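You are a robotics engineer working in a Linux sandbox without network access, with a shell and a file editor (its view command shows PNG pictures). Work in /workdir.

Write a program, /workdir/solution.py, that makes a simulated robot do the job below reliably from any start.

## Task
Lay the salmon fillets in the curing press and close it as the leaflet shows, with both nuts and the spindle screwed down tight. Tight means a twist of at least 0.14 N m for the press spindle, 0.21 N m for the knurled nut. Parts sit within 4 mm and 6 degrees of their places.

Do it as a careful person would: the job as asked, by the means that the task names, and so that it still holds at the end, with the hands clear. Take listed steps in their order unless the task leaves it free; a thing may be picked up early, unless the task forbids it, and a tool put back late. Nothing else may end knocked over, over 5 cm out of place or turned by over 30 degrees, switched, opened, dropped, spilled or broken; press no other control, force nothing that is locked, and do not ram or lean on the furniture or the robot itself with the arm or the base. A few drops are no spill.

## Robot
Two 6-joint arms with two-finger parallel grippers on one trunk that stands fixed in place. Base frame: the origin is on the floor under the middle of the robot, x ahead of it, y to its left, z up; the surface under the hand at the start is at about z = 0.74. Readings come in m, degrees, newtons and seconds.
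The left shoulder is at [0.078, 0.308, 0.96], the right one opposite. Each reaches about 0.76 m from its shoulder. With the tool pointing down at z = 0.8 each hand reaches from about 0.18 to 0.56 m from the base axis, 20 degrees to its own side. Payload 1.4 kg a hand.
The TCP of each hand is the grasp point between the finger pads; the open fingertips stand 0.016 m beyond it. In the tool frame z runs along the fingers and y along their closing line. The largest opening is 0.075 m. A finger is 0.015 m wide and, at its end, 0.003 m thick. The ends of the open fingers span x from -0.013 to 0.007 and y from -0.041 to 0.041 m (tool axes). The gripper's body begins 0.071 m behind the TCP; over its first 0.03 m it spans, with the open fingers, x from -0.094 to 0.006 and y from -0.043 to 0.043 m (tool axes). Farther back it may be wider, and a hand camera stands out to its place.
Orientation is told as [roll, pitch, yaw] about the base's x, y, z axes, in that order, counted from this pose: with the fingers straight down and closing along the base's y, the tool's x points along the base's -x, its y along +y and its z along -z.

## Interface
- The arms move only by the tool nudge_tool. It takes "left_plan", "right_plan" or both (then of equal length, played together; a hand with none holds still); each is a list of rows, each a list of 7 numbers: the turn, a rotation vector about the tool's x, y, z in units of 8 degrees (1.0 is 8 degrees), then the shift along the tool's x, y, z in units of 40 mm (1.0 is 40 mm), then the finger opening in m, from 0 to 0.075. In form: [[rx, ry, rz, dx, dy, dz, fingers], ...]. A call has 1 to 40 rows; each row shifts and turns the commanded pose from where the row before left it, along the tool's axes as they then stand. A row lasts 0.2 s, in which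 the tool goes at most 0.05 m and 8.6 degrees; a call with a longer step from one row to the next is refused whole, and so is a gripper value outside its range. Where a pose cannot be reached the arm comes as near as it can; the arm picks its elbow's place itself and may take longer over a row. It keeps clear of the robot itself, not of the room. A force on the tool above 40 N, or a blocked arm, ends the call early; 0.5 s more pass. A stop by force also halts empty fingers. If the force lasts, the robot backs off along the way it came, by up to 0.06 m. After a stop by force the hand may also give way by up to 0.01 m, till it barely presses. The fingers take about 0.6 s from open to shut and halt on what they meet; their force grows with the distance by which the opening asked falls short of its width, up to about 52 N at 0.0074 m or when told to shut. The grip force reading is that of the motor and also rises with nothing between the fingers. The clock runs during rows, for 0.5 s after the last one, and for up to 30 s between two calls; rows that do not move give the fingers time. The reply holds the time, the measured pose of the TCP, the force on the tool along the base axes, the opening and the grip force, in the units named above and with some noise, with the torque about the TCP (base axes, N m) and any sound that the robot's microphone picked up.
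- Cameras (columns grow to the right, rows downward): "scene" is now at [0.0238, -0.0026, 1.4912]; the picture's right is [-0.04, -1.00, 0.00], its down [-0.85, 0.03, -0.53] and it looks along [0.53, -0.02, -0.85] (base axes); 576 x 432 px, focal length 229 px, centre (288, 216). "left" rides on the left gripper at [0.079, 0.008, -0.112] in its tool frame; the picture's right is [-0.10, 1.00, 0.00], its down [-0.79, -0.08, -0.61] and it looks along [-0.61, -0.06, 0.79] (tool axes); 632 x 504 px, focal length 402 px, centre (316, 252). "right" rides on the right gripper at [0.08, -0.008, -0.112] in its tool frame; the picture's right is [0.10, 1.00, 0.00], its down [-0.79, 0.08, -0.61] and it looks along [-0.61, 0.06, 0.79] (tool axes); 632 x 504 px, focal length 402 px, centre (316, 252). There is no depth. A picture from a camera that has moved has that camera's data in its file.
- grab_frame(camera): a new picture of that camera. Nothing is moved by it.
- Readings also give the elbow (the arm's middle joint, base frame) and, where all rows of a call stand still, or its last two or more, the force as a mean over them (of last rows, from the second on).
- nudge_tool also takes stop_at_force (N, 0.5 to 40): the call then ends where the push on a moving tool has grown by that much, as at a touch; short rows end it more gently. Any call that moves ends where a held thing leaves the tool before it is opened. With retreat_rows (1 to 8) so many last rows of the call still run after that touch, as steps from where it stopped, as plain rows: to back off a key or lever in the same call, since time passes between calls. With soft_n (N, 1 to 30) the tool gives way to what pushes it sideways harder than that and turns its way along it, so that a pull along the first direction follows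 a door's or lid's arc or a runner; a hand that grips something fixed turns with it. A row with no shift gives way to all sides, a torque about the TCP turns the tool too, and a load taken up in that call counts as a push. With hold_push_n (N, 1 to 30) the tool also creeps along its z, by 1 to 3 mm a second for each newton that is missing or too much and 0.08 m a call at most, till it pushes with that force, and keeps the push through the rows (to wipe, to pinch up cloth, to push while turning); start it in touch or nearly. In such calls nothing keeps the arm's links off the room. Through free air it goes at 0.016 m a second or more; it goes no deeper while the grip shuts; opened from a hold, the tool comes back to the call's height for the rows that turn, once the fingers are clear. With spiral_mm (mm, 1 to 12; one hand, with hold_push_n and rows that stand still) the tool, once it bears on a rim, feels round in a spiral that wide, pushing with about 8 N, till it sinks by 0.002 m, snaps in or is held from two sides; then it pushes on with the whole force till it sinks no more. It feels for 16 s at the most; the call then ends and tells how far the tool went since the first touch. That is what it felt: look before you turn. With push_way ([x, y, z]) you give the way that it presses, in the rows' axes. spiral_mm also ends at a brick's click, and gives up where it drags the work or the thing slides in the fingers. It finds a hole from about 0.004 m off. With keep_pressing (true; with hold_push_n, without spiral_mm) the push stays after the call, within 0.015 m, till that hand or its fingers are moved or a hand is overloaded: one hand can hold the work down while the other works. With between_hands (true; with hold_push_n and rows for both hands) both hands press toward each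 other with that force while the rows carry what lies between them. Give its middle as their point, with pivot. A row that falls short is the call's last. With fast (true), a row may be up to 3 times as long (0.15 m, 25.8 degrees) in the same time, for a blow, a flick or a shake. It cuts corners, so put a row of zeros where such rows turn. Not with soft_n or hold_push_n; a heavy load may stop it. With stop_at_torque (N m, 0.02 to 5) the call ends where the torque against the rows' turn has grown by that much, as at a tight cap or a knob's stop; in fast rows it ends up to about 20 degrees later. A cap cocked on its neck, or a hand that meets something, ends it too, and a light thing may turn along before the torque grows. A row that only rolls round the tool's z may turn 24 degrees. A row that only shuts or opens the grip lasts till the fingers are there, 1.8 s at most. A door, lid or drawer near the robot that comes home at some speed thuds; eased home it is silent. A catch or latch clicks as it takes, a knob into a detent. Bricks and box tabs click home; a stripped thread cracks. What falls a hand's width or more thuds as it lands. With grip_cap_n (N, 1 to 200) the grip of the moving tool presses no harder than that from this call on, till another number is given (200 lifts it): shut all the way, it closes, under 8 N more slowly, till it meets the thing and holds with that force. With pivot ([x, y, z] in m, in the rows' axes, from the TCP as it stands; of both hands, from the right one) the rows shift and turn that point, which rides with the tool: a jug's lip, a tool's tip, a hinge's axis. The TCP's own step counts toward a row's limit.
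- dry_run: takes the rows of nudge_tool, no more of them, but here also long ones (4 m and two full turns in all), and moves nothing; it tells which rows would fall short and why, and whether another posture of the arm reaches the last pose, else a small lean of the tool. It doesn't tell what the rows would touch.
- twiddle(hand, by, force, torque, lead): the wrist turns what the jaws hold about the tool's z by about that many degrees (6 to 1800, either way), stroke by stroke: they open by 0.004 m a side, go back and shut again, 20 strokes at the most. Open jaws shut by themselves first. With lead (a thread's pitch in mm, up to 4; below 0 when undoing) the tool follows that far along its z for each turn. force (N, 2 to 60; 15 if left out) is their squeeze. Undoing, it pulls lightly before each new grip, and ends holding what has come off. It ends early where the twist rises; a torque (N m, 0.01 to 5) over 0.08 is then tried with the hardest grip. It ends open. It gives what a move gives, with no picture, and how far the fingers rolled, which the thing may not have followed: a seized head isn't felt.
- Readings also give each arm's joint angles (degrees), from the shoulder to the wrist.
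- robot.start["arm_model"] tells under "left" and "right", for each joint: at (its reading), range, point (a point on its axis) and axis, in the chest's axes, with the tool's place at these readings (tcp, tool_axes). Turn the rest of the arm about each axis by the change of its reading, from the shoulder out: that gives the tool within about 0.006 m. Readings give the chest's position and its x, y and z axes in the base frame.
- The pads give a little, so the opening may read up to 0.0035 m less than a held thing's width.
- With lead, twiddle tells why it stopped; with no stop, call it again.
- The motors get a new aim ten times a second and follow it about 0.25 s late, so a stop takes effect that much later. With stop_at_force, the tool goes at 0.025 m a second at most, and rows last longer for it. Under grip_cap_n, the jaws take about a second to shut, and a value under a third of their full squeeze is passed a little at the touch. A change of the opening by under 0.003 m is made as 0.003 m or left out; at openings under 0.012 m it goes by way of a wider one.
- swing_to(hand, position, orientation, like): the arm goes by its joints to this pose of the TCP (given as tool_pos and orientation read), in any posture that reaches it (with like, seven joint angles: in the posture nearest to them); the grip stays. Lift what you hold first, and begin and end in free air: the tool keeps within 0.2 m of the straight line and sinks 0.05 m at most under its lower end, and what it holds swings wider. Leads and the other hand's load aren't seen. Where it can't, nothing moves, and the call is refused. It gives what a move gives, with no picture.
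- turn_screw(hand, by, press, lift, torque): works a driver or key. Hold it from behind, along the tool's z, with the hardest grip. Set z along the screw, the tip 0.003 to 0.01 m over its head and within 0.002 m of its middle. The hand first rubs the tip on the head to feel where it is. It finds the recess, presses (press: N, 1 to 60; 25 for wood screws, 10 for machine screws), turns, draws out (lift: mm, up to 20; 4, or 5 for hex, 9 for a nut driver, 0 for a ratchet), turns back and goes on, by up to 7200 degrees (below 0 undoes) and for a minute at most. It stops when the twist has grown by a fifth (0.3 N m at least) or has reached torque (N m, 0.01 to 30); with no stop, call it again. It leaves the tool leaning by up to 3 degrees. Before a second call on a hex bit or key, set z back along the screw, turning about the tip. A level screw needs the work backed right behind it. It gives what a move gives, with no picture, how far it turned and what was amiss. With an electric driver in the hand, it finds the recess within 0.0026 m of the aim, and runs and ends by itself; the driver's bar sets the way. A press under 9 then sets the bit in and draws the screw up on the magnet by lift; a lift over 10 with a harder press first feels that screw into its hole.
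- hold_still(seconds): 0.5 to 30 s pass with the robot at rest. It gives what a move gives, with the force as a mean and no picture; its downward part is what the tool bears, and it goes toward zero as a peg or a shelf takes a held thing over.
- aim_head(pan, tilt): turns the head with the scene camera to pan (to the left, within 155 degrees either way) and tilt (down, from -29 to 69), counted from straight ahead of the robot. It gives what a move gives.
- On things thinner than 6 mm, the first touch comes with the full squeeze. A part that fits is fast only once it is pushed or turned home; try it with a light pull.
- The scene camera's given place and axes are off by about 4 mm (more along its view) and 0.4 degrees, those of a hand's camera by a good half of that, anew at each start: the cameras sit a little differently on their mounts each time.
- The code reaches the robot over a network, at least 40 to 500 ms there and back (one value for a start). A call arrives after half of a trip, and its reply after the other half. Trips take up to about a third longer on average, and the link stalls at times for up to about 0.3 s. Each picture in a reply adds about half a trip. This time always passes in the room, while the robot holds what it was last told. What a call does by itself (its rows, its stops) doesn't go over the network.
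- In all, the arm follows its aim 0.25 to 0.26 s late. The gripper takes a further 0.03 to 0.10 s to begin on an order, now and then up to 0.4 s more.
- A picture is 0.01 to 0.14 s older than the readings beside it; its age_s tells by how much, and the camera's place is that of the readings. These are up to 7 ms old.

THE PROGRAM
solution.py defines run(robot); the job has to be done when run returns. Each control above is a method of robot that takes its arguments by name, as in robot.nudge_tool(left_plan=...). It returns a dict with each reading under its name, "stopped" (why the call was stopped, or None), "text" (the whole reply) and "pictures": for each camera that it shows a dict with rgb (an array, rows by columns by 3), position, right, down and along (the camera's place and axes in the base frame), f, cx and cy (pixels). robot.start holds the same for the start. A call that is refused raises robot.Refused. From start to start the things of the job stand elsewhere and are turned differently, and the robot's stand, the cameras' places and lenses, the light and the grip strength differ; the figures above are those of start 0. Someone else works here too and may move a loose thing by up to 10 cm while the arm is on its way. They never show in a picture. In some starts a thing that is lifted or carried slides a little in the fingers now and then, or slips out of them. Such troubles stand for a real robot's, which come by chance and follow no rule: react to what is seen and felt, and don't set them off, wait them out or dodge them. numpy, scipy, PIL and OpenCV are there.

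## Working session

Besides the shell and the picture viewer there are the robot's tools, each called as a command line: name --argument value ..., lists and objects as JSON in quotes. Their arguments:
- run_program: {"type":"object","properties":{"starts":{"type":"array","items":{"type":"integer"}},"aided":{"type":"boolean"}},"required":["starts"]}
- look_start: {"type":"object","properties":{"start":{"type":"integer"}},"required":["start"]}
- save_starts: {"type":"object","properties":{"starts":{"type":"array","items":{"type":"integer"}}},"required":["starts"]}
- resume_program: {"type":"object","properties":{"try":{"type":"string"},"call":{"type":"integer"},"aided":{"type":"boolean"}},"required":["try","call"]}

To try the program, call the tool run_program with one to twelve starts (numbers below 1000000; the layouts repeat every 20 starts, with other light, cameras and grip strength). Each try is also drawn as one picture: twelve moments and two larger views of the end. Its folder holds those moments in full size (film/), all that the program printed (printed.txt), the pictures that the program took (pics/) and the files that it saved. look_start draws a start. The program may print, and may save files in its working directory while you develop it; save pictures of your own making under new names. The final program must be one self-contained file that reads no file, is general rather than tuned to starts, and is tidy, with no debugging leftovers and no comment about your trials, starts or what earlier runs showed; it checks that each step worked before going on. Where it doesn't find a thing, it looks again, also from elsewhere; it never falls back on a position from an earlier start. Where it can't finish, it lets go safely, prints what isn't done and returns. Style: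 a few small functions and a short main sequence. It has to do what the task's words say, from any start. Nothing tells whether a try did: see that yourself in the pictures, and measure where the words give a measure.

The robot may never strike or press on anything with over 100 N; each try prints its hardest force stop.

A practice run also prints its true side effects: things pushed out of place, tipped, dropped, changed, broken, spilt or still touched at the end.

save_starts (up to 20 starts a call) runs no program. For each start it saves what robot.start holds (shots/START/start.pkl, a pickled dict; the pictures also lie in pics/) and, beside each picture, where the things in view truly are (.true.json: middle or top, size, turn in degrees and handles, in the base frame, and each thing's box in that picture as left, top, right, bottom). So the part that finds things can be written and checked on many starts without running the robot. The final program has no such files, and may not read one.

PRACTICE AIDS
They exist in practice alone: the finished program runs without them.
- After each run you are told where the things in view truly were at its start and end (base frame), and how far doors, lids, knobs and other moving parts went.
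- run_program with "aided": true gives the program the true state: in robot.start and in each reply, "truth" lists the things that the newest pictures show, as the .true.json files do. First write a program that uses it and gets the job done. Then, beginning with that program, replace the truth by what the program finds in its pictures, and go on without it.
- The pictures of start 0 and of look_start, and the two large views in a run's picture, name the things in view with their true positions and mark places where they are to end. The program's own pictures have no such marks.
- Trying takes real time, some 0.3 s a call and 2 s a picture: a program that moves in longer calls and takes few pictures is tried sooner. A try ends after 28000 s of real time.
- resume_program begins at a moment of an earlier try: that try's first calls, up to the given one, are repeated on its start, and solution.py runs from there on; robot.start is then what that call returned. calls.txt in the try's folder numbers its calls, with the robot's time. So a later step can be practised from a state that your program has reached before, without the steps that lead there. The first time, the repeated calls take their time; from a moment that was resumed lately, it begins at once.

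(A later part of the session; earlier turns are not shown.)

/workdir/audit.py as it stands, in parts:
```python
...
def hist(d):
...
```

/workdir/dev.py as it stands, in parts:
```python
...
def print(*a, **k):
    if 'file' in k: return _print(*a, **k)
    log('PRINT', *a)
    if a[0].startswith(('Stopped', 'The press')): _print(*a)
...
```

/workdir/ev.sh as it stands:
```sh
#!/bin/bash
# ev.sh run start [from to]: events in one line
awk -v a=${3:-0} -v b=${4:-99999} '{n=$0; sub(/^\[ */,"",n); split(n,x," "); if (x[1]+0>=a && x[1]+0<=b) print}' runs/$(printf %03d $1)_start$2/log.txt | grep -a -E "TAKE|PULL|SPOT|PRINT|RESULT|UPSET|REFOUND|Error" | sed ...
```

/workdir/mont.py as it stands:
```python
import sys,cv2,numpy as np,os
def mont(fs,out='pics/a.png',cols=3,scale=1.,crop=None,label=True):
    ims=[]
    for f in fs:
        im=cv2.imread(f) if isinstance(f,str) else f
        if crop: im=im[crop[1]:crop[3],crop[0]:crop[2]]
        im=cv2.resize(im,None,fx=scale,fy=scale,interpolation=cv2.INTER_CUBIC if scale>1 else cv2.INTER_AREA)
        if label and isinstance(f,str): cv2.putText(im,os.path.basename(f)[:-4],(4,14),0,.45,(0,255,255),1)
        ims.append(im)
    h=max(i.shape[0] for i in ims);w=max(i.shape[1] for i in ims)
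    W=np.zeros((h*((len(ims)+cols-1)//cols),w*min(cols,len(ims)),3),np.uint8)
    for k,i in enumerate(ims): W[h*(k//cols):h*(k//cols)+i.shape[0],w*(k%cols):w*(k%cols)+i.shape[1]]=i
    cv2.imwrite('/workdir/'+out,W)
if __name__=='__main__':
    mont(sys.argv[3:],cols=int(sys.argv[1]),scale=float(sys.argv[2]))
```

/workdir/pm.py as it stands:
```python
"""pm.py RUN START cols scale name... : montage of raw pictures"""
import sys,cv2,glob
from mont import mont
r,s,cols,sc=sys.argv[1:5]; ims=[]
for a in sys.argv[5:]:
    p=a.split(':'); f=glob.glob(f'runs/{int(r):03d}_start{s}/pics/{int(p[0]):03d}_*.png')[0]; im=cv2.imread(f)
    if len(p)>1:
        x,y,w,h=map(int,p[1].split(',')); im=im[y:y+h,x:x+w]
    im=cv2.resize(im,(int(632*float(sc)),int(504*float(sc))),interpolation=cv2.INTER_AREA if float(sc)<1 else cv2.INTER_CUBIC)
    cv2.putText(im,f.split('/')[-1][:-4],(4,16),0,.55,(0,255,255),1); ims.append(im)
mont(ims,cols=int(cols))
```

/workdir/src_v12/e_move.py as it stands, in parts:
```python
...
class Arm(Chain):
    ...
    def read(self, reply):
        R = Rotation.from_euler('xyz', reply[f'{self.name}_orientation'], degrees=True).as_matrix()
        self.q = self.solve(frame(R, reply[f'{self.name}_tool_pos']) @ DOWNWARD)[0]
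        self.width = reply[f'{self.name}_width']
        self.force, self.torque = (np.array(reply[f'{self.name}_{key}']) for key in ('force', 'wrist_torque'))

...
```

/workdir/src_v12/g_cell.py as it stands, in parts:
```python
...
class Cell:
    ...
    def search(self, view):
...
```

View /workdir/pics/b.png

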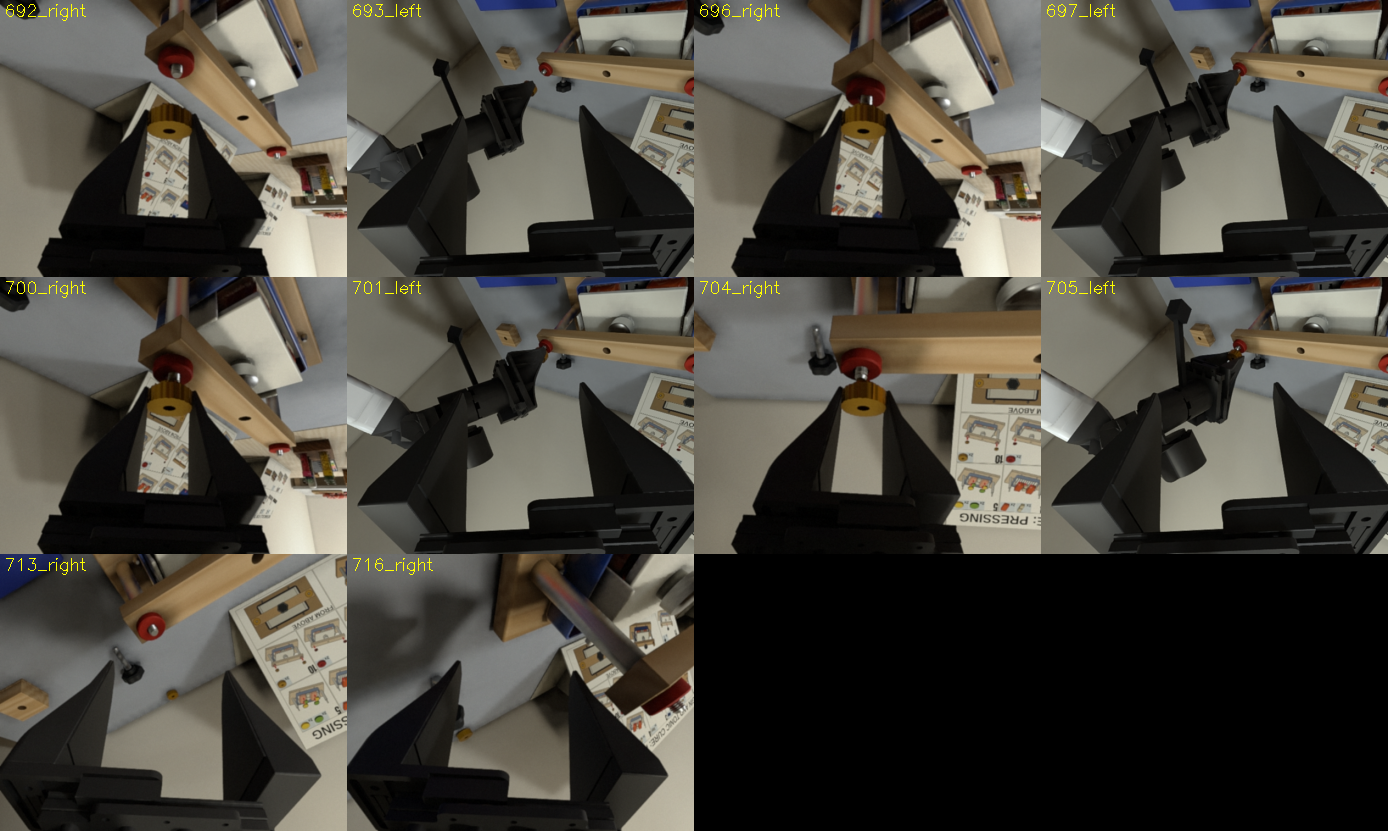

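View /workdir/pics/a.png

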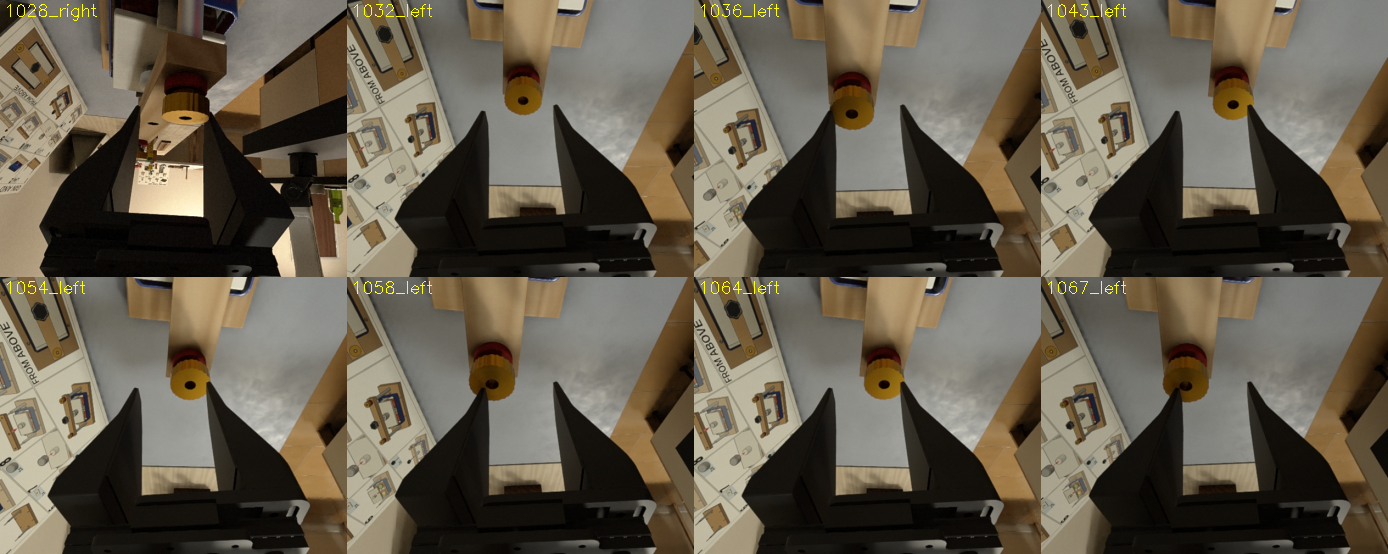

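```bash
cd /workdir && for n in 1032 1036 1043 1048 1054 1058; do cut -c1-170 runs/043_start204/pics/${n}_left.json; done; for n in 692 696 700 704; do cut -c1-170 runs/043_start208/pics/${n}_right.json; done; cat src/e_move.py src/c_arm.py
```

```text
{"position": [0.4855, 0.0361, 1.0738], "right": [-0.9829, 0.0446, -0.1788], "down": [-0.0951, 0.708, 0.6998], "along": [0.1578, 0.7048, -0.6916], "f": 401.9, "cx": 316.0,
{"position": [0.4823, 0.043, 1.0399], "right": [-0.992, 0.034, -0.1214], "down": [-0.0636, 0.6966, 0.7147], "along": [0.109, 0.7167, -0.6889], "f": 401.9, "cx": 316.0, "c
{"position": [0.5019, 0.0404, 1.062], "right": [-0.9838, 0.0232, -0.1781], "down": [-0.1107, 0.7025, 0.703], "along": [0.1415, 0.7112, -0.6886], "f": 401.9, "cx": 316.0, 
{"position": [0.4775, 0.045, 1.0388], "right": [-0.995, 0.0269, -0.097], "down": [-0.052, 0.6878, 0.7241], "along": [0.0861, 0.7255, -0.6829], "f": 401.9, "cx": 316.0, "c
{"position": [0.5006, 0.0381, 1.0637], "right": [-0.9836, 0.0308, -0.1775], "down": [-0.1033, 0.7106, 0.6959], "along": [0.1477, 0.7029, -0.6958], "f": 401.9, "cx": 316.0
{"position": [0.4775, 0.0459, 1.0386], "right": [-0.9948, 0.031, -0.0972], "down": [-0.0495, 0.6872, 0.7248], "along": [0.0893, 0.7259, -0.6821], "f": 401.9, "cx": 316.0,
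{"position": [0.4387, -0.1267, 1.0113], "right": [-0.795, 0.6059, -0.0303], "down": [0.199, 0.3076, 0.9304], "along": [0.5731, 0.7337, -0.3652], "f": 401.9, "cx": 316.0, 
{"position": [0.4384, -0.1249, 0.9834], "right": [-0.7964, 0.604, -0.0306], "down": [0.1964, 0.3061, 0.9315], "along": [0.572, 0.7358, -0.3624], "f": 401.9, "cx": 316.0, 
{"position": [0.4405, -0.1229, 0.9803], "right": [-0.7975, 0.6025, -0.0312], "down": [0.1973, 0.3093, 0.9302], "along": [0.5701, 0.7358, -0.3655], "f": 401.9, "cx": 316.0
{"position": [0.3947, -0.0127, 0.9831], "right": [0.0317, 0.9994, -0.0149], "down": [0.371, 0.002, 0.9287], "along": [0.928, -0.035, -0.3707], "f": 401.9, "cx": 316.0, "c


# ---------------------------------------------------------------- moving the arms

class Arm(Chain):
    """An arm that goes to true poses. Its joints stick, so the aim leads each moving joint by its play.
    Rows give only changes, so where the aim stands is learnt from where the arm comes to rest."""
    PLAY = np.array([.06, .26, .15, .55, .48, .46])
    LARGE = np.array([1, 1, 1, 0, 0, 0])

    def __init__(self, robot, name, belief):
        super().__init__(name, belief)
        self.robot, self.opening, self.other, self.ahead, self.failed = robot, OPEN, None, [], []
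        self.load = self.grip = self.origin = None
        self.home = hand_pose((.22, .48 * self.side, 1.03), 48 * self.side, 10)
        self.sample = robot.start['pictures'][name]
        self.read(robot.start)
        self.aim, self.gain, self.touching = self.q, 1, False

    @property
    def holding(self):
        return self.width > min(.003, .4 * self.grip.width)

    def read(self, reply):
        R = Rotation.from_euler('xyz', reply[f'{self.name}_orientation'], degrees=True).as_matrix()
        self.q = self.solve(frame(R, reply[f'{self.name}_tool_pos']) @ DOWNWARD)[0]
        self.width = reply[f'{self.name}_width']
        self.force, self.torque = (np.array(reply[f'{self.name}_{key}']) for key in ('force', 'wrist_torque'))

    def rows(self, aims):
        poses = [self.links(q)[6] for q in (self.aim, *aims)]
        for A, B in zip(poses, poses[1:]):
            x = untwist(inv(A) @ B)
            steps = [A, *between(A, B, 1 + int(max(norm(x[:3]) / .048, np.degrees(norm(x[3:])) / 8.4)))]
            for x in (untwist(inv(a) @ b) for a, b in zip(steps, steps[1:])):
                yield np.r_[np.degrees(x[3:]) / 8, x[:3] / .04, self.opening].tolist()

    def send(self, aims, **options):
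        """Plays joint aims as rows. Gives why they were stopped, if they were."""
        before, rows = self.q, list(self.rows(aims))
        for first in range(0, len(rows), 40):
            try:
                reply = self.robot.nudge_tool(**{f'{self.name}_plan': rows[first:first + 40]}, **options)
            except self.robot.Refused as refusal:
                reply = dict(self.robot.hold_still(seconds=.5), stopped=str(refusal))
            if stopped := reply['stopped'] or 'short by' in reply['text'] and 'a row fell short':
                break
        self.read(reply)
        self.aim, self.gain = (self.q, 1) if stopped else (aims[-1], self.gain)
        self.fade(norm(self.q - before))
        return stopped

    def paced(self, path, step, degrees):
        """Joint aims from here along a path, a step or so many degrees apart."""
        fine, cost = [self.q], [0]
        for goal in path:
            for q in np.linspace(fine[-1], goal, 2 + int(abs(goal - fine[-1]).max() / 3))[1:]:
                x = untwist(inv(self.links(fine[-1])[6]) @ self.links(q)[6])
                cost.append(cost[-1] + max(norm(x[:3]) / step, np.degrees(norm(x[3:])) / degrees, 1e-6))
                fine.append(q)
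        marks = np.linspace(0, cost[-1], int(cost[-1]) + 2)[1:]
        aims, lead, last = [], np.zeros(6), self.q
        for q in np.transpose([np.interp(marks, cost, column) for column in np.transpose(fine)]):
            moved = abs(q - last) > .05
            lead, last = np.where(moved, np.sign(q - last) * self.PLAY, lead), np.where(moved, q, last)
            aims.append(q + lead)
        return aims

    def follow(self, path, step, touch=False, rest=3, degrees=7, **options):
        """Goes along a path of joint angles and comes to rest, in free air or in touch with something,
        which bends the arm."""
        aims = self.paced(path, step, degrees)
        stopped = self.send(aims + aims[-1:] * rest, **options)
        if touch or self.touching:
            self.shake(1.5)
        self.touching = touch
        if stopped:
            self.failed += path[-1:] * ('left the tool' not in stopped)
            raise Trouble(f'the {self.name} arm was stopped: {stopped}')
        if rest and not touch:
            lag = path[-1] - self.q
            self.aim = self.aim - lag + (1 - self.gain) * np.clip(lag, -self.PLAY - .2, self.PLAY + .2)
            self.gain = max(.15, self.gain / (1 + self.gain))

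    def travel(self, legs, opening):
        """Follows the legs of a route; the fingers take their new opening once the first is done."""
        uncapped = {} if self.load else {'grip_cap_n': 200}
        for path, step in legs:
            if path:
                self.follow(path, step, rest=3 * (path[-1] is legs[-1][0][-1]), **uncapped)
            self.opening = opening

    def line(self, *goals):
        """The joint angles along straight lines through these poses."""
        path = [self.joints(T) for A, B in zip((self.tool, *goals), goals) for x in [untwist(inv(A) @ B)]
                for T in between(A, B, 1 + int(max(norm(x[:3]) / .01, norm(x[3:]) / .1)))]
        if path[-1] is None:
            raise Trouble(f'the {self.name} arm cannot reach that far')
        return [q for q in path if q is not None]

    def glide(self, goal, step=.01, touch=False):
        self.follow(self.line(goal), step, touch)

    def slope(self, points):
        """How points of the hand move with the joints (m per degree), in rows of three."""
        return np.transpose([apply(self.true_pose(self.q + turn) - self.true_pose(self.q - turn), points).ravel()
                             for turn in np.eye(6) / 2])

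    def creep(self, point, moves):
        """Shifts a point of the hand, in touch, through small offsets with the large joints alone, which stick least."""
        steps = np.linalg.pinv(self.slope([point]) * self.LARGE, 1e-3)
        self.follow([self.q + steps @ move for move in moves], .003, True)

    def miss(self, goal, points):
        """How far points of the hand are from where they are with the tool at the goal; height counts half."""
        return (apply(goal, points) - apply(self.tool, points)) * [1, 1, .5]

    def trim(self, goal, points, within, share=.9):
        """Works the miss off by small steps, with the wrist only while the hand's bearing is wrong.
        The points' middle is brought within a share of what each of them may miss."""
        for tries in range(4):
            miss, J = self.miss(goal, points), self.slope(points) * np.tile([1, 1, .5], len(points))[:, None]
            large, whole = (solve(K.T @ K + 1e-8 * np.eye(6), K.T @ miss.ravel()) for K in (J * self.LARGE, J))
            left = norm(miss - (J @ large).reshape(-1, 3), axis=1).max()
            if left > within * (1 + .5 * tries) and tries < 3:
                self.follow(self.line(goal) if abs(whole).max() > 2 else [self.q + whole], .01)
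            elif norm((J @ large).reshape(-1, 3).mean(0)) > within * (share + .15 * tries):
                self.follow([self.q + large], .01)
            else:
                return

    def jaws(self, opening, **options):
        self.opening = float(min(opening, OPEN))
        self.send([self.aim] * 2, **options)

    def shut(self, **options):
        """Shuts the fingers and waits until they rest."""
        for _ in range(6):
            before = self.width
            self.jaws(0, **options)
            if before - self.width < .001:
                return

    def let_go(self, opening):
        """Opens; in touch the aim is first taken back to where the arm is, so that it does not spring."""
        if self.touching:
            self.send([self.q] * 2)
        self.jaws(opening)

    def view(self):
        view = View(self.robot.grab_frame(camera=self.name)['pictures'][self.name], self)
        self.mask_hand(view)
        self.other.mask_hand(view)
        return view


# ---------------------------------------------------------------- the arms

JOINT_RANGE = np.array([[-148, -88, 2, -88, 2, -118.], [66, 118, 154, 88, 178, 118.]])
MOUNTS = {'left': twist([.08, .0089, -.1116, -.4961, -.5473, 1.6017]),
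          'right': twist([.0798, -.0078, -.1115, -.5331, -.4835, 1.4154])}
OPEN = .075
FINGER_Z = np.array([16, 12, 6, 0, -8, -20, -32, -44, -56, -71.])
FINGER_THICK = np.array([2.75, 3.5, 4.5, 5.6, 6.9, 11.2, 16.3, 21.2, 25.8, 30])
FINGER_BACK = np.array([-3, -7.6, -13.4, -18.5, -25.5, -36.3, -47.5, -58, -72, -92])
HAND = [skin_of(piece.size, 1) for piece in (slab(104, 100, -240, -62, '', x=-44), slab(95, 36, -130, -95, '', x=47))]


def finger(width, side):
    """The four corners of each section of a finger, in the tool's frame."""
    inner = .15 + np.maximum(0, -FINGER_Z) * .065
    corners = ((6.8, FINGER_THICK), (6.8, inner), (FINGER_BACK, inner), (FINGER_BACK, .7 * inner + .3 * FINGER_THICK))
    return np.stack([np.c_[x + 0 * y, side * (y + 500 * width), FINGER_Z] for x, y in corners], 1) / 1000


class Chain:
    """An arm's kinematics, with the errors between what its motors read and where its hand is:
    joint offsets, sag under its weight, a shift of the hand, a turn of the whole arm, and a rest that fades as it moves.
    The shift mostly makes up for what the wrist's offsets do to the fingertips of a hand that points down."""
    REST = spread(.7, .17)
    SIGMA = np.r_[np.radians([.7, .7, .7, 4, 3, 3.5]), np.radians([.1, .15, .7, 1]), spread(4, .6), REST]

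    def __init__(self, name, belief):
        belief.add(self, self.SIGMA)
        link = np.diag(self.SIGMA)
        self.belief, self.name, self.side, self.white = belief, name, 1 if name == 'left' else -1, None
        link[10:13, 3:5] = self.SIGMA[3:5] * np.array([(.23, -.06), (0, -.18 * self.side), (-.04, -.02)])
        belief.cov[np.ix_(self.at, self.at)] = link @ link.T
        self.error, self.mount = np.zeros(len(self.SIGMA)), MOUNTS[name]
        self.shoulder = np.array([.06, .3 * self.side, .96])
        self.q, self.width = np.zeros(6), OPEN

    def links(self, q):
        s = self.side
        steps = (shift(*self.shoulder) @ spin('z', -s * q[0]), shift(.02) @ spin('y', q[1]),
                 shift(z=.264) @ spin('y', q[2] - 90), shift(.245, 0, .06) @ spin('y', q[3] - 90),
                 shift(z=-.074) @ spin('x', s * (q[4] - 90)), spin('z', s * q[5]), shift(-.044, 0, -.1663) @ DOWNWARD)
        return np.array(list(itertools.accumulate(steps, np.matmul)))

    def axes(self, links):
        """Each joint's motion as a twist about the origin, in columns."""
        a = links[range(6), :3, [2, 1, 1, 1, 0, 2]] * np.array([-1, 1, 1, 1, 1, 1])[:, None]
        a[[0, 4, 5]] *= self.side
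        return np.c_[np.cross(links[:6, :3, 3], a), a].T

    def solve(self, T):
        """The joint angles that read as T, and the reach to spare."""
        wrist = apply(T, [-.044, 0, -.1663]) - self.shoulder
        azimuth = heading(wrist)
        M = spin('z', -azimuth) @ T @ DOWNWARD
        pitch, yaw, roll = np.arctan2(M[0, 2], M[2, 2]), -np.arcsin(M[1, 2]), np.arctan2(M[1, 0], M[1, 1])
        out, up = norm(wrist[:2]) - .02 + .074 * np.sin(pitch), wrist[2] + .074 * np.cos(pitch)
        upper, fore, span = .264, np.hypot(.245, .06), np.hypot(out, up)
        bend = np.arccos(np.clip((span ** 2 - upper ** 2 - fore ** 2) / (2 * upper * fore), -1, 1))
        q1 = np.arctan2(out, up) - np.arctan2(fore * np.sin(bend), upper + fore * np.cos(bend))
        q2 = bend + np.arctan2(.06, .245)
        q = np.degrees([0, q1, q2, pitch + np.pi - q1 - q2, np.pi / 2 + self.side * yaw, self.side * roll])
        q[0] = -self.side * azimuth
        return q, upper + fore - span

    def weight(self, links, axes):
        """The torque of the arm's weight on the shoulder, elbow and first two wrist joints."""
        p = links[:, :3, 3]
        centres = np.array([(p[1] + p[2]) / 2, (p[2] + p[3]) / 2, (p[3] + p[4]) / 2, p[4] * .55 + p[6] * .45])
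        forces = np.outer([1.3, 1, .45, 1.1], -9.8 * UP)
        loads = np.cumsum(np.c_[forces, np.cross(centres, forces)][::-1], 0)[::-1]
        return (axes[:, 1:5].T * loads).sum(1)

    def shifting(self, axes):
        """The joints' errors that shift the hand, and the share of the shift that they give:
        less than all of it where the arm is so stretched that they would have to be large."""
        turns = solve(axes, np.r_[self.error[10:13], 0, 0, 0])
        share = 1 / max(1, abs(turns).max() / .15)
        return share * turns, share

    def slack(self, q):
        links = self.links(q)
        axes = self.axes(links)
        return np.degrees(self.error[:6] + np.r_[0, self.error[6:10] * self.weight(links, axes), 0] + self.shifting(axes)[0])

    def stance(self):
        return shift(*self.shoulder) @ twist(np.r_[0, 0, 0, self.error[13:16]]) @ shift(*-self.shoulder)

    def true_pose(self, q):
        return self.stance() @ self.links(q + self.slack(q))[6] @ twist(self.error[16:])

    def joints(self, T):
        """The readings at which the tool truly is at T, or None if it cannot get there."""
        true, spare = self.solve(inv(self.stance()) @ T @ twist(-self.error[16:]))
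        q = true - np.degrees(self.error[:6])
        if spare < .002 or (q < JOINT_RANGE[0] - 8).any() or (q > JOINT_RANGE[1] + 8).any():
            return None
        for _ in range(6):
            before, q = q, true - self.slack(q)
            if abs(q - before).max() < .3:
                break
        return q if q[2] > 22 and (q > JOINT_RANGE[0] + 2).all() and (q < JOINT_RANGE[1] - 2).all() else None

    @property
    def tool(self):
        return self.true_pose(self.q)

    pose = tool

    @property
    def camera(self):
        return self.tool @ self.mount

    def take_place(self, told):
        self.q = self.solve(told @ inv(MOUNTS[self.name]))[0]

    def sensitivity(self):
        links = self.links(self.q + self.slack(self.q))
        axes, share = self.axes(links), self.shifting(self.axes(self.links(self.q)))[1]
        whole = adjoint(shift(*self.shoulder)) * np.repeat([share ** 2, 1], 3)
        return np.c_[axes, axes[:, 1:5] * self.weight(links, axes), whole, adjoint(self.tool)]

    def fade(self, travel):
        """Lets the rest fade over so many degrees of travel. It is less sure where the shift is cut short."""
        keep, share = np.exp(-travel / 40), self.shifting(self.axes(self.links(self.q)))[1]
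        self.error[16:] *= keep
        self.belief.loosen(self.at[16:], self.REST + spread(250 * (1 - share) * norm(self.error[10:13]), 0), keep)

    def correct(self, step):
        self.error += step

    def shake(self, times):
        """Adds to the doubt of where the hand is just now."""
        self.belief.cov[self.at[16:], self.at[16:]] += (times * self.REST) ** 2

    def mask_hand(self, view):
        bodies = [np.vstack(pair) for side in ENDS for f in [finger(self.width, side)] for pair in zip(f, f[1:])]
        if view.owner is self:
            half = max(.046, self.width / 2 + .03)
            bodies.append([(.006, side * half, z) for side in ENDS for z in (-.0615, -.13)])
        else:
            bodies += HAND
        for body in bodies:
            points = apply(inv(view.owner.camera) @ self.tool, body)
            if points[:, 2].min() > .015:
                view.cover(points)

    def find_mount(self, view):
        """Where the camera truly sits, from the open fingers in its picture."""
        lines = [line for side in ENDS for f in [finger(OPEN, side)] for line in (f[:-1, 0], f[1:-2, 2], f[0, :2])]
        points = np.array([a + (b - a) * t for line in lines for a, b in zip(line, line[1:]) for t in np.arange(.06, 1, .125)])
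        along = np.repeat([(b - a) / norm(b - a) for line in lines for a, b in zip(line, line[1:])], 8, 0)
        C = inv(MOUNTS[self.name])
        k = view.pixels(apply(C, points))[:, 1] < 365
        A = adjoint(MOUNTS[self.name])
        fit = view.fit(points[k], along[k], C, A @ np.diag(spread(2.2, .1) ** 2) @ A.T)
        self.mount = inv(C @ twist(fit.error))
        return fit.share
```

```bash
cd /workdir && cat > u1.py <<'E'
import sys,glob,re,numpy as np
from audit import hist
for r in sys.argv[1:]:
  for d in sorted(glob.glob(f'runs/{int(r):03d}_start*')):
    log=open(d+'/log.txt',errors='ignore').read()
    if 'The press is packed' not in log: continue
    sn=[(int(m[0]),m[1]) for m in re.findall(r'\[ *(\d+) +[\d.]+\] SNAP (.*)',log)]
    at=lambda k:[c for c,n in sn if k in n]
    H=[(c,p,y) for c,n,i,p,y,tl,z,b in hist(d) if n=='press plate' and z<.826]
    marks=[at('plate')[0],at('cap')[0],at('cap')[-1]+25,at('beam')[0],at('collar')[-1],at('nut')[-1],at('tight')[1],at('spindle')[0],99999]
    def near(m):
        h=[p for c,p,y in H if c<=m][-4:]; return np.mean(h[-1:] if m in marks[:2] else h,0) if h else np.full(2,np.nan)
    est=re.findall(r'\] SEATED plate \[([^\]]*)\]',log)[-1].split()[:2]
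    print(d[5:],' '.join('%4.1f,%4.1f |'%tuple(near(m)) for m in marks),'est',*est)
E
echo "plate, cap, cap+, beam, collars, nuts, tight, spindle, end"; python3 u1.py 33 34 42
```

```text
plate, cap, cap+, beam, collars, nuts, tight, spindle, end
033_start0 -1.1, 3.0 | -2.1, 3.9 | -2.1, 3.9 | -2.1, 3.9 | -2.1, 3.9 | -2.1, 2.9 | -2.1, 2.9 | -2.1, 2.9 | -2.1, 2.9 | est 0.8 -2.2
033_start1  1.0,-0.0 |  2.0,-0.0 |  2.0,-0.0 |  2.0,-0.0 |  2.0,-0.0 |  2.0,-0.0 |  2.0,-0.0 |  2.0,-0.0 |  2.0,-0.0 | est -0.4 0.2
033_start103 -0.8, 1.2 | -0.4, 3.1 | -0.4, 3.1 | -0.4, 3.1 | -0.4, 3.1 | -0.4, 3.1 | -1.6, 4.2 | -1.6, 4.2 | -1.6, 4.2 | est 1. -1.5
033_start104 -0.0, 1.0 | -0.0, 1.0 |  1.0,-1.0 |  1.1,-5.5 |  0.2,-12.0 |  0.5,-13.0 |  0.2,-13.0 |  0.2,-13.5 |  0.2,-14.0 | est -0.2 -0.8
033_start106  1.0,-1.0 |  2.0,-0.0 |  2.0,-0.0 |  2.0,-0.0 |  2.0,-0.0 |  3.0,-1.0 |  3.0,-1.0 |  3.0,-1.0 |  3.0,-1.0 | est -1.1 0.8
033_start108  0.0, 0.0 |  0.0, 0.0 |  0.0, 0.0 |  0.0, 0.0 |  0.0, 0.0 |  0.0, 0.0 |  0.0, 0.0 |  0.0, 0.0 |  0.0, 0.0 | est -0. 0.7
033_start111  2.0,-1.1 |  0.9,-2.0 |  0.9,-2.0 |  0.9,-2.0 |  0.9,-2.0 |  1.9,-3.1 |  2.0,-3.2 |  1.7,-3.2 |  1.7,-3.2 | est -1.8 1.
033_start113 -0.1,-1.0 |  1.0,-0.1 |  1.0,-0.1 |  1.0,-0.1 |  1.0,-0.1 |  1.0,-0.1 |  1.0,-0.1 |  1.0,-0.1 |  1.0,-0.1 | est -0.5 1.
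033_start115  1.0, 1.0 |  1.0, 2.0 |  1.0, 2.0 |  1.0, 2.0 |  1.0, 2.0 |  1.0, 2.0 |  1.0, 2.0 |  1.0, 2.0 |  1.0, 2.0 | est -1. -0.6
033_start118  2.0, 1.0 |  2.0, 1.0 |  2.0, 1.0 |  2.0, 1.0 |  2.0, 1.0 |  1.0, 1.0 |  1.0, 1.0 |  1.0, 1.0 |  1.0, 1.0 | est -1.8 -0.
033_start2 -1.0,-0.1 |  3.1,-0.8 |  3.1,-0.8 |  3.1,-0.8 |  3.1,-0.8 |  1.1,-0.9 |  1.0,-1.5 |  1.0,-2.0 |  1.0,-1.2 | est 0.7 0.2
033_start9  0.0, 0.0 | -0.0, 1.0 | -0.0, 1.0 | -0.0, 1.0 | -0.0, 1.0 | -0.0, 1.0 | -0.0, 1.0 | -0.0, 1.0 | -0.0, 1.0 | est 0.1 -0.2
042_start140  0.0, 0.0 | -0.0, 1.0 | -0.0, 1.0 | -0.0, 0.5 | -0.0, 1.0 | -0.0, 1.0 | -1.0,-1.0 | -1.0,-1.0 | -1.0,-1.0 | est -0.2 -0.2
042_start141  1.0, 1.0 |  1.0, 1.0 |  1.0, 1.0 |  1.0, 1.0 |  1.0, 1.0 |  1.0, 1.0 |  1.0, 2.0 |  1.0, 2.0 |  1.0, 2.0 | est -1.4 -0.9
042_start142  1.0, 0.1 |  1.0, 0.1 |  1.0, 0.1 |  1.0, 0.1 |  1.0, 0.1 |  1.0, 0.1 |  0.5, 0.8 |  0.9, 1.1 |  0.9, 1.1 | est -1.4 0.
042_start143  2.0,-0.4 |  2.0,-0.4 |  2.0,-0.4 |  2.0,-0.4 |  2.0,-0.4 |  2.0,-0.4 |  2.0,-0.2 |  2.0,-0.2 |  2.0,-0.2 | est -0.7 -0.5
042_start144 -1.0,-0.0 | -1.0, 2.0 | -1.0, 2.0 | -1.0, 2.0 | -1.0, 2.0 | -1.0, 2.0 | -0.8, 1.2 | -0.1, 4.0 | -0.1, 4.0 | est 1.1 -0.6
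042_start146  1.0, 1.0 |  2.0, 2.0 |  2.0, 2.0 |  2.0, 2.0 |  2.0, 2.0 |  2.0, 2.0 |  2.0, 2.0 |  2.0, 2.0 |  2.0, 2.0 | est -1.8 -1.8
042_start148  1.0,-0.0 |  0.0, 1.0 |  0.0, 1.0 |  0.0, 1.0 |  0.0, 1.0 |  0.0, 1.0 |  0.0, 0.0 |  0.0, 0.0 |  0.0, 0.0 | est -0. -0.4
042_start149 -1.0,-0.0 | -1.0,-0.0 | -1.0,-0.0 | -1.0,-0.0 | -1.0,-0.0 | -1.0,-0.0 | -1.0,-0.5 | -1.0,-1.0 | -1.0,-1.0 | est 0.1 0.3
042_start151  0.0, 0.0 |  0.0, 0.0 |  0.0, 0.0 |  0.0, 0.0 |  0.0, 0.0 |  0.0, 0.0 |  0.0, 0.0 |  0.0, 0.0 |  0.0, 0.0 | est 1.1 -0.2
042_start152  0.0, 0.0 |  1.0, 0.0 |  1.0, 0.0 |  1.0, 0.0 |  1.0, 0.0 |  1.0, 0.0 |  1.0,-0.0 |  1.0,-0.0 |  1.0,-0.0 | est -0.5 -0.1
042_start156  0.0, 0.0 |  1.0, 0.1 |  1.0, 0.1 |  1.0, 0.1 |  1.0, 0.1 |  0.9, 1.1 |  0.5,-0.2 |  0.1,-1.0 |  0.1,-1.0 | est -0.8 0.1
042_start159  2.0, 1.0 |  2.0,-0.0 |  2.0,-0.0 |  2.0,-0.0 |  2.0,-0.0 |  1.0,-0.0 |  2.0,-0.0 |  2.0,-0.0 |  2.0,-0.0 | est -2.5 0.3
```

```bash
cd /workdir && cat > u2.py <<'E'
import sys,glob,re,numpy as np
for r in sys.argv[1:]:
  for d in sorted(glob.glob(f'runs/{int(r):03d}_start*')):
    L=[l for l in open(d+'/log.txt',errors='ignore') if 'BASE MOVED' not in l and '  !' not in l]
    out=[]
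    for i,l in enumerate(L):
        if 'creep [0. 0. 5.]' in l:
            v=[[float(x) for x in s.split()] for s in re.findall(r'\[([^\]]*)\]',l)[2:]]
            off=re.search(r'off \[([^\]]*)\]',L[i+2]); z=float(off.group(1).split()[2]) if off else np.nan
            ok='creep [ 0.  0. -1.]' in L[i+3]
            out.append(f"{'OK' if ok else 'no'} w{v[0][2]:.1f} dF{v[2][2]-v[1][2]:.0f} z{z:.1f}")
    print(d[5:],' | '.join(out))
E
python3 u2.py 33 34 42
```

```text
033_start0 OK w2.2 dF-2 z-1.2 | no w4.3 dF-2 z4.1 | OK w0.5 dF-5 z-0.6
033_start1 no w1.9 dF-12 z2.2 | OK w2.0 dF-8 z-0.1 | OK w2.3 dF-5 z-0.5
033_start103 OK w2.4 dF-11 z-0.8 | OK w1.8 dF-3 z-1.8
033_start104 no w2.9 dF-2 z3.4 | OK w1.8 dF-5 z0.9 | OK w2.1 dF-12 z0.8
033_start106 OK w1.9 dF-1 z-0.5 | no w8.0 dF-4 z8.1 | OK w1.6 dF-7 z-1.0
033_start108 OK w2.1 dF1 z-0.4 | OK w1.6 dF-10 z-0.6
033_start111 no w3.5 dF-8 z3.5 | OK w2.6 dF-5 z0.2 | OK w1.9 dF-4 z-0.4
033_start113 OK w2.4 dF-4 z-1.2 | OK w2.0 dF-6 z-0.8
033_start115 OK w1.3 dF-9 z-0.3 | OK w2.1 dF-5 z-0.7
033_start118 no w4.2 dF-8 z5.0 | OK w1.7 dF-5 z0.4 | OK w1.9 dF-6 z-1.2
033_start2 no w4.7 dF0 z2.6 | OK w1.3 dF-11 z-2.7 | OK w1.9 dF-6 z-1.2
033_start9 OK w1.8 dF-9 z-0.5 | OK w1.4 dF-15 z-0.7
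034_start103 
034_start104 
034_start108 
034_start111 
034_start113 
034_start115 
042_start140 OK w2.2 dF-9 z-0.2 | OK w1.5 dF-8 z-0.8
042_start141 OK w1.5 dF-1 z0.1 | OK w1.9 dF-9 z-0.7
042_start142 OK w1.4 dF-5 z-0.3 | OK w2.4 dF-5 z1.3 | OK w2.2 dF-3 z-1.1
042_start143 OK w2.0 dF0 z-0.5 | OK w1.8 dF-11 z-0.6
042_start144 OK w1.9 dF-8 z-2.1 | OK w1.8 dF2 z-0.8
042_start146 OK w2.0 dF1 z0.0 | no w4.4 dF-2 z3.5 | no w8.0 dF-0 z7.8 | OK w1.8 dF-12 z-0.4
042_start148 OK w2.1 dF0 z-0.3 | OK w1.2 dF-12 z-0.5
042_start149 OK w1.8 dF-0 z-0.4 | OK w1.6 dF-8 z-0.6
042_start151 OK w2.2 dF-4 z-0.3 | OK w2.2 dF-6 z-0.6
042_start152 OK w2.0 dF1 z-0.6 | OK w1.8 dF-17 z-0.7
042_start156 no w5.2 dF0 z4.1 | OK w1.7 dF-5 z-0.9 | no w3.8 dF-1 z2.9 | OK w1.5 dF-10 z-0.6
042_start159 OK w2.0 dF-5 z-0.5 | OK w2.3 dF-17 z-0.8
```

```bash
cd /workdir && sed -i 's/ z{z:.1f}")/ z{z:.1f} r{np.hypot(*map(float,off.group(1).split()[:2])):.1f}")/; s/ w{v\[0\]\[2\]:.1f} dF{v\[2\]\[2\]-v\[1\]\[2\]:.0f}//' u2.py && python3 u2.py 31 32 33 42 | cut -c5- ; python3 nud.py 33 1.5 2>&1 | sed -n '/== 104/,/== 106/p'; ./ev.sh 33 104 400 900
```

```text
start0 OK z-0.8 r0.1
start1 
start13 
start14 
start16 OK z-0.5 r0.3
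start17 
start18 
start2 
start4 OK z-0.3 r0.6
start6 
start8 OK z-0.8 r0.0
start9 
start0 
start1 
start13 
start14 
start16 
start17 
start18 
start26 
start4 
start6 
start8 
start9 
start0 OK z-1.2 r0.8 | no z4.1 r0.5 | OK z-0.6 r0.2
start1 no z2.2 r1.7 | OK z-0.1 r0.2 | OK z-0.5 r1.2
start103 OK z-0.8 r1.1 | OK z-1.8 r1.2
start104 no z3.4 r0.6 | OK z0.9 r0.3 | OK z0.8 r1.1
start106 OK z-0.5 r0.7 | no z8.1 r1.1 | OK z-1.0 r1.1
start108 OK z-0.4 r0.7 | OK z-0.6 r0.5
start111 no z3.5 r1.6 | OK z0.2 r1.1 | OK z-0.4 r0.5
start113 OK z-1.2 r1.2 | OK z-0.8 r0.1
start115 OK z-0.3 r2.0 | OK z-0.7 r0.2
start118 no z5.0 r2.4 | OK z0.4 r1.7 | OK z-1.2 r0.9
start2 no z2.6 r2.8 | OK z-2.7 r2.1 | OK z-1.2 r0.9
start9 OK z-0.5 r0.7 | OK z-0.7 r1.1
start140 OK z-0.2 r0.4 | OK z-0.8 r0.8
start141 OK z0.1 r0.4 | OK z-0.7 r0.9
start142 OK z-0.3 r0.5 | OK z1.3 r0.5 | OK z-1.1 r0.5
start143 OK z-0.5 r0.3 | OK z-0.6 r0.5
start144 OK z-2.1 r0.2 | OK z-0.8 r1.4
start146 OK z0.0 r0.8 | no z3.5 r4.6 | no z7.8 r5.4 | OK z-0.4 r0.6
start148 OK z-0.3 r1.1 | OK z-0.5 r0.3
start149 OK z-0.4 r0.3 | OK z-0.6 r0.5
start151 OK z-0.3 r0.1 | OK z-0.6 r0.0
start152 OK z-0.6 r0.4 | OK z-0.7 r0.4
start156 no z4.1 r0.7 | OK z-0.9 r0.5 | no z2.9 r1.6 | OK z-0.6 r0.8
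start159 OK z-0.5 r0.4 | OK z-0.8 r0.5
416 cuc r w41 l0 t10; 454 pla r w28 l0 t20; 496 cap r w37 l1 t45; 539 ! has moved; 541 bea l w38 l0 t54; 545 ! has moved; 549 PULL bea; 552 ! has moved; 556 bea l w38 l0 t45; 559 ! has moved; 562 PULL bea; 565 ! has moved; 569 bea l w38 l0 t45; 572 ! has moved; 575 PULL bea; 579 ! has moved x2; 585 bea l w38 l0 t45; 589 ! has moved; 593 PULL bea; 608 ! has moved; 610 bea r w38 l0 t38; 699 col l w28 l0 t30; 785 ! collar does not go on; > 0 2s; 799 ! collar has moved; 801 col r w28 l0 t20; 844 col l w28 l0 t45; 882 nut r w30 l0 t20
```

```bash
cd /workdir && python3 audit.py 33 104 plate; grep -a "BASE MOVED" runs/033_start104/log.txt | cut -c1-80 | sed 's/ *[0-9.]*\] *BASE MOVED [a-z_]*//' | tr '\n' ' ' | cut -c1-1500; echo; cat lg.sh; ./lg.sh 33 104 625 690 | grep -v "BASE MOVED" | cut -c1-150 | head -70
```

```text
484 plat0 [-1  2] y0 t0 z92; 489 plat0 [0 1] y0 t0 z85; 545 plat0 [ 1 -1] y2 t0 z85; 562 plat0 [ 1 -5] y5 t0 z85; 572 plat0 [ 1 -6] y5 t0 z85; 575 plat0 [ 1 -6] y6 t0 z85; 589 plat0 [ 1 -4] y5 t0 z85; 593 plat0 [  1 -12] y1 t4 z88; 658 plat0 [  1 -13] y1 t4 z88; 728 plat0 [  1 -14] y1 t4 z88; 730 plat0 [  0 -12] y2 t0 z85; 903 plat0 [  1 -12] y2 t0 z85; 911 plat0 [  1 -13] y2 t0 z85; 972 plat0 [  0 -13] y2 t0 z85; 1072 plat0 [  0 -14] y2 t0 z85; 1108 plat0 [  0 -13] y2 t0 z85; 1228 plat0 [  0 -14] y2 t0 z85; 
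[1104 (0.487, 0.037, 0.822, -91.0) [1225 (0.488, 0.037, 0.822, -91.0) [1265 (0.487, 0.037, 0.822, -91.0) [1266 (0.488, 0.037, 0.822, -91.0) 

#!/bin/bash
# lg.sh run start from to
awk -v a=$3 -v b=$4 '{n=$0; sub(/^\[ */,"",n); split(n,x," "); if (x[1]+0>=a && x[1]+0<=b) print}' /workdir/runs/$(printf %03d $1)_start$2/log.txt | sed -E -e 's/^\[ *([0-9]+) +[0-9.]+\]/\1/' -e 's/look (.) [0-9.]+s/\1/' -e 's/ \| low:$//' -e 's/\[ +/[/g' -e 's/ +/ /g' -e 's/\.( |\])/\1/g' | cut -c1-170
625 r w37.5 beam 0.86 err[-5 -2 1] tilt 1/2 inhand [-12.6 -0.2 32.2] off [-3.3 1.7 50.9] turn 0.6 lean 1.2
625 view l beam dist 0.34 az 138 el 31 2s
627 r w37.5 beam 0.87 err[-4 -3 1] tilt 1/2 inhand [-12.5 -0.3 32.1] off [-4.2 0.6 51.2] turn 0.7 lean 1.2 | low: base0.4
628 l w74.8 beam 0.94 err[-2 -0 1] tilt 1/2 inhand [-12.5 -0.2 32.2] off [-1.5 -1.5 50.5] turn -0.3 lean 1.2 | low: dish0.5
630 r w37.5 beam 0.81 err[-3 0 -0] tilt 2/3 inhand [-12.5 -0.2 32.1] off [-2.3 -0.7 43.7] turn -0.5 lean 2.5
631 l w74.8 beam 0.93 err[-1 0 -0] tilt 2/3 inhand [-12.5 -0.2 32.1] off [-2.1 -2.9 43.5] turn -0.1 lean 2.5 | low: dish0.5 fillet0.5
633 trim [-2.9 2.2 2.1]4.1 -> [-1 0.5 0.4]1.2 2 calls
634 r w37.5 beam 0.85 err[-2 -1 1] tilt 3/3 inhand [-12.5 -0.2 32.1] off [-0.6 0.9 46 ] turn 0.1 lean 2.6
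635 l w74.8 beam 0.94 err[-1 -0 -0] tilt 3/3 inhand [-12.5 -0.2 32.1] off [0.4 -0.2 44.3] turn 0.3 lean 2.5 | low: fillet0.5
636 creep [0.4 -0.2 -9.2] went [-0.6 -2 -14.6] F [-1.7 -0.8 -4 ] -> [7.9 5.1 -0.5]
637 r w37.5 beam 0.78 err[-0 -1 -0] tilt 3/4 inhand [-12.5 -0.2 32.1] off [-1.5 0.7 31.8] turn -0.1 lean 3.3
638 l w74.8 beam 0.95 err[-0 -0 -0] tilt 3/4 inhand [-12.5 -0.1 32.2] off [-0.7 0.5 31.4] turn 0.2 lean 3.4 | low: fillet0.4
640 r w37.5 beam 0.87 err[-1 -1 0] tilt 0/1 inhand [-12 -0.2 32.4] off [-3.7 0.5 38.9] turn -0.3 lean 0.3
641 l w74.8 beam 0.96 err[-0 -0 -0] tilt 0/1 inhand [-11.9 -0.2 32.4] off [-3.4 0.2 38.5] turn -0.1 lean 0.3 | low: fillet0.3
644 trim [0.2 3.3 7 ]7.2 -> [-1.2 -0.4 -1.8]1.7 3 calls
645 r w37.5 beam 0.88 err[-1 0 -1] tilt 3/2 inhand [-11.9 -0.2 32.4] off [0.6 -1.6 48.2] turn -0.2 lean 2.5
646 l w74.8 beam 0.95 err[-0 -0 -0] tilt 2/2 inhand [-11.9 -0.2 32.2] off [0 -1.9 48.8] turn -0.2 lean 2.4 | low: fillet0.3
647 trim [-1.9 -0.1 -3.3]2.7 -> [0.4 -0.5 -1.1]1.2 1 calls
648 creep [0.4 -0.5 -12.9] went [0.8 -1.8 -9.9] F [1.5 -0.7 0.8] -> [4.3 1.6 -0.1]
649 r w37.5 beam 0.89 err[-0 -1 1] tilt 1/1 inhand [-11.8 -0.2 32.3] off [-1.4 -0.7 35.3] turn -0.2 lean 1.1
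650 l w74.8 beam 0.96 err[0 -0 0] tilt 1/1 inhand [-11.8 -0.2 32.3] off [-0.8 -1.1 34.9] turn -0.2 lean 1.1 | low: fillet0.4
652 r w37.5 beam 0.88 err[-1 2 -3] tilt 4/4 inhand [-12.4 -0.2 32 ] off [2.8 -1.2 25.2] turn -0.3 lean 4.2
653 l w74.8 beam 0.90 err[-0 0 -0] tilt 4/4 inhand [-12.4 -0.2 31.8] off [1 -1.8 27.7] turn -0.3 lean 4.0
655 r w37.5 beam 0.90 err[0 1 -1] tilt 4/4 inhand [-13 -0.1 31.9] off [2.1 -2.1 27.2] turn -0.3 lean 4.0
656 l w74.8 beam 0.93 err[0 0 -0] tilt 4/4 inhand [-12.9 -0.1 31.8] off [1 -2 27.7] turn -0.3 lean 4.0
658 r w37.5 beam 0.89 err[0 1 -0] tilt 4/4 inhand [-13.6 -0.1 31.6] off [1.4 -2.1 27.7] turn -0.3 lean 4.0
659 l w74.8 beam 0.95 err[0 0 -0] tilt 4/4 inhand [-13.6 -0.1 31.6] off [1 -2 27.8] turn -0.3 lean 4.0 | low: fillet0.5
661 r w37.5 beam 0.85 err[0 -1 2] tilt 1/1 inhand [-14.4 -0.1 31.4] off [1.3 0.7 44.6] turn 0.7 lean 1.2
662 l w74.8 beam 0.97 err[0 -1 0] tilt 1/1 inhand [-14.4 -0.1 31.5] off [2.1 0.8 43 ] turn 0.7 lean 1.2 | low: fillet0.4
666 trim [0.8 -2 2.5]3.4 -> [0 0 0.7]0.5 4 calls
667 r w37.5 beam 0.84 err[1 -0 0] tilt 2/2 inhand [-14.5 -0.2 31.6] off [0.4 0.2 45 ] turn 0.1 lean 2.4 | low: nut0.4
668 l w74.8 beam 0.96 err[1 -0 -0] tilt 2/2 inhand [-14.5 -0.1 31.7] off [0.5 0.3 44.6] turn 0.2 lean 2.5 | low: fillet0.4
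669 creep [0.6 -0.4 -9.9] went [0.5 -0 -10.3] F [3 1.5 0.9] -> [-3.2 -1.5 -2.5]
670 r w37.5 beam 0.86 err[1 1 -2] tilt 2/2 inhand [-14.7 -0.2 31.5] off [2.8 -0.9 32.5] turn 0.1 lean 2.0
671 l w74.8 beam 0.93 err[1 -1 -1] tilt 2/2 inhand [-14.5 -0.2 31.2] off [0.9 -0.8 34.3] turn 0.2 lean 2.1 | low: fillet0.4
673 r w37.5 beam 0.91 err[3 -2 0] tilt 1/2 inhand [-14.5 -0.2 31.4] off [-1.5 -0.5 41 ] turn 0.3 lean 1.4 | low: rack0.0
674 l w74.8 beam 0.94 err[2 -1 -2] tilt 1/2 inhand [-14.5 -0.2 31.5] off [-0.6 -0.3 39.2] turn 0.3 lean 1.4 | low: fillet0.4
676 trim [-0.3 0.5 6.3]4.4 -> [-0.6 -0.1 -0.8]1.8 2 calls
677 r w37.5 beam 0.92 err[1 -2 -3] tilt 2/2 inhand [-14.6 -0.1 31.6] off [-2 0.1 45.9] turn 0.1 lean 2.0
678 l w74.8 beam 0.94 err[2 -1 -1] tilt 2/2 inhand [-14.6 -0.2 31.7] off [-0.6 -0.6 47.7] turn 0.1 lean 1.7 | low: fillet0.5
679 trim [-0.6 0.6 -2.2]2.0 -> [0.7 -0.5 -0.6]1.5 1 calls
680 creep [0.1 -0.5 -12.8] went [0.5 -1.3 -14.1] F [-0.2 -0.7 0.2] -> [9.6 5.5 0.3]
681 r w37.5 beam 0.92 err[2 -1 -0] tilt 2/2 inhand [-14.6 -0.2 31.7] off [-0.7 -0.2 30.7] turn -0.2 lean 1.8 | low: nut0.4
682 l w74.8 beam 0.97 err[1 -1 -1] tilt 2/2 inhand [-14.5 -0.1 31.8] off [-0.9 0.1 30.1] turn -0.0 lean 1.6 | low: fillet0.4
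684 r w37.5 beam 0.77 err[1 -0 -1] tilt 1/1 inhand [-13.8 -0.1 31.9] off [-0.4 0.3 9.5] turn -0.1 lean 0.8
685 l w74.8 beam 0.92 err[1 -1 -1] tilt 1/1 inhand [-13.7 -0.1 31.6] off [-0.9 0.2 10.1] turn -0.0 lean 0.7 | low: fillet0.4
687 r w37.5 beam 0.81 err[0 -1 -0] tilt 1/1 inhand [-13.5 -0.2 31.5] off [-0.6 0.4 2.6] turn -0.1 lean 0.7
688 l w74.8 beam 0.95 err[0 -0 -0] tilt 1/1 inhand [-13.5 -0.2 31.6] off [-0.5 0.4 2.8] turn -0.1 lean 0.7 | low: fillet0.4
```

```bash
cd /workdir && python3 pm.py 43 204 4 .55 522 524 527 531 534 539 541 543 546 556:230,170,130,104 576 616
```

```text
(no output)
```

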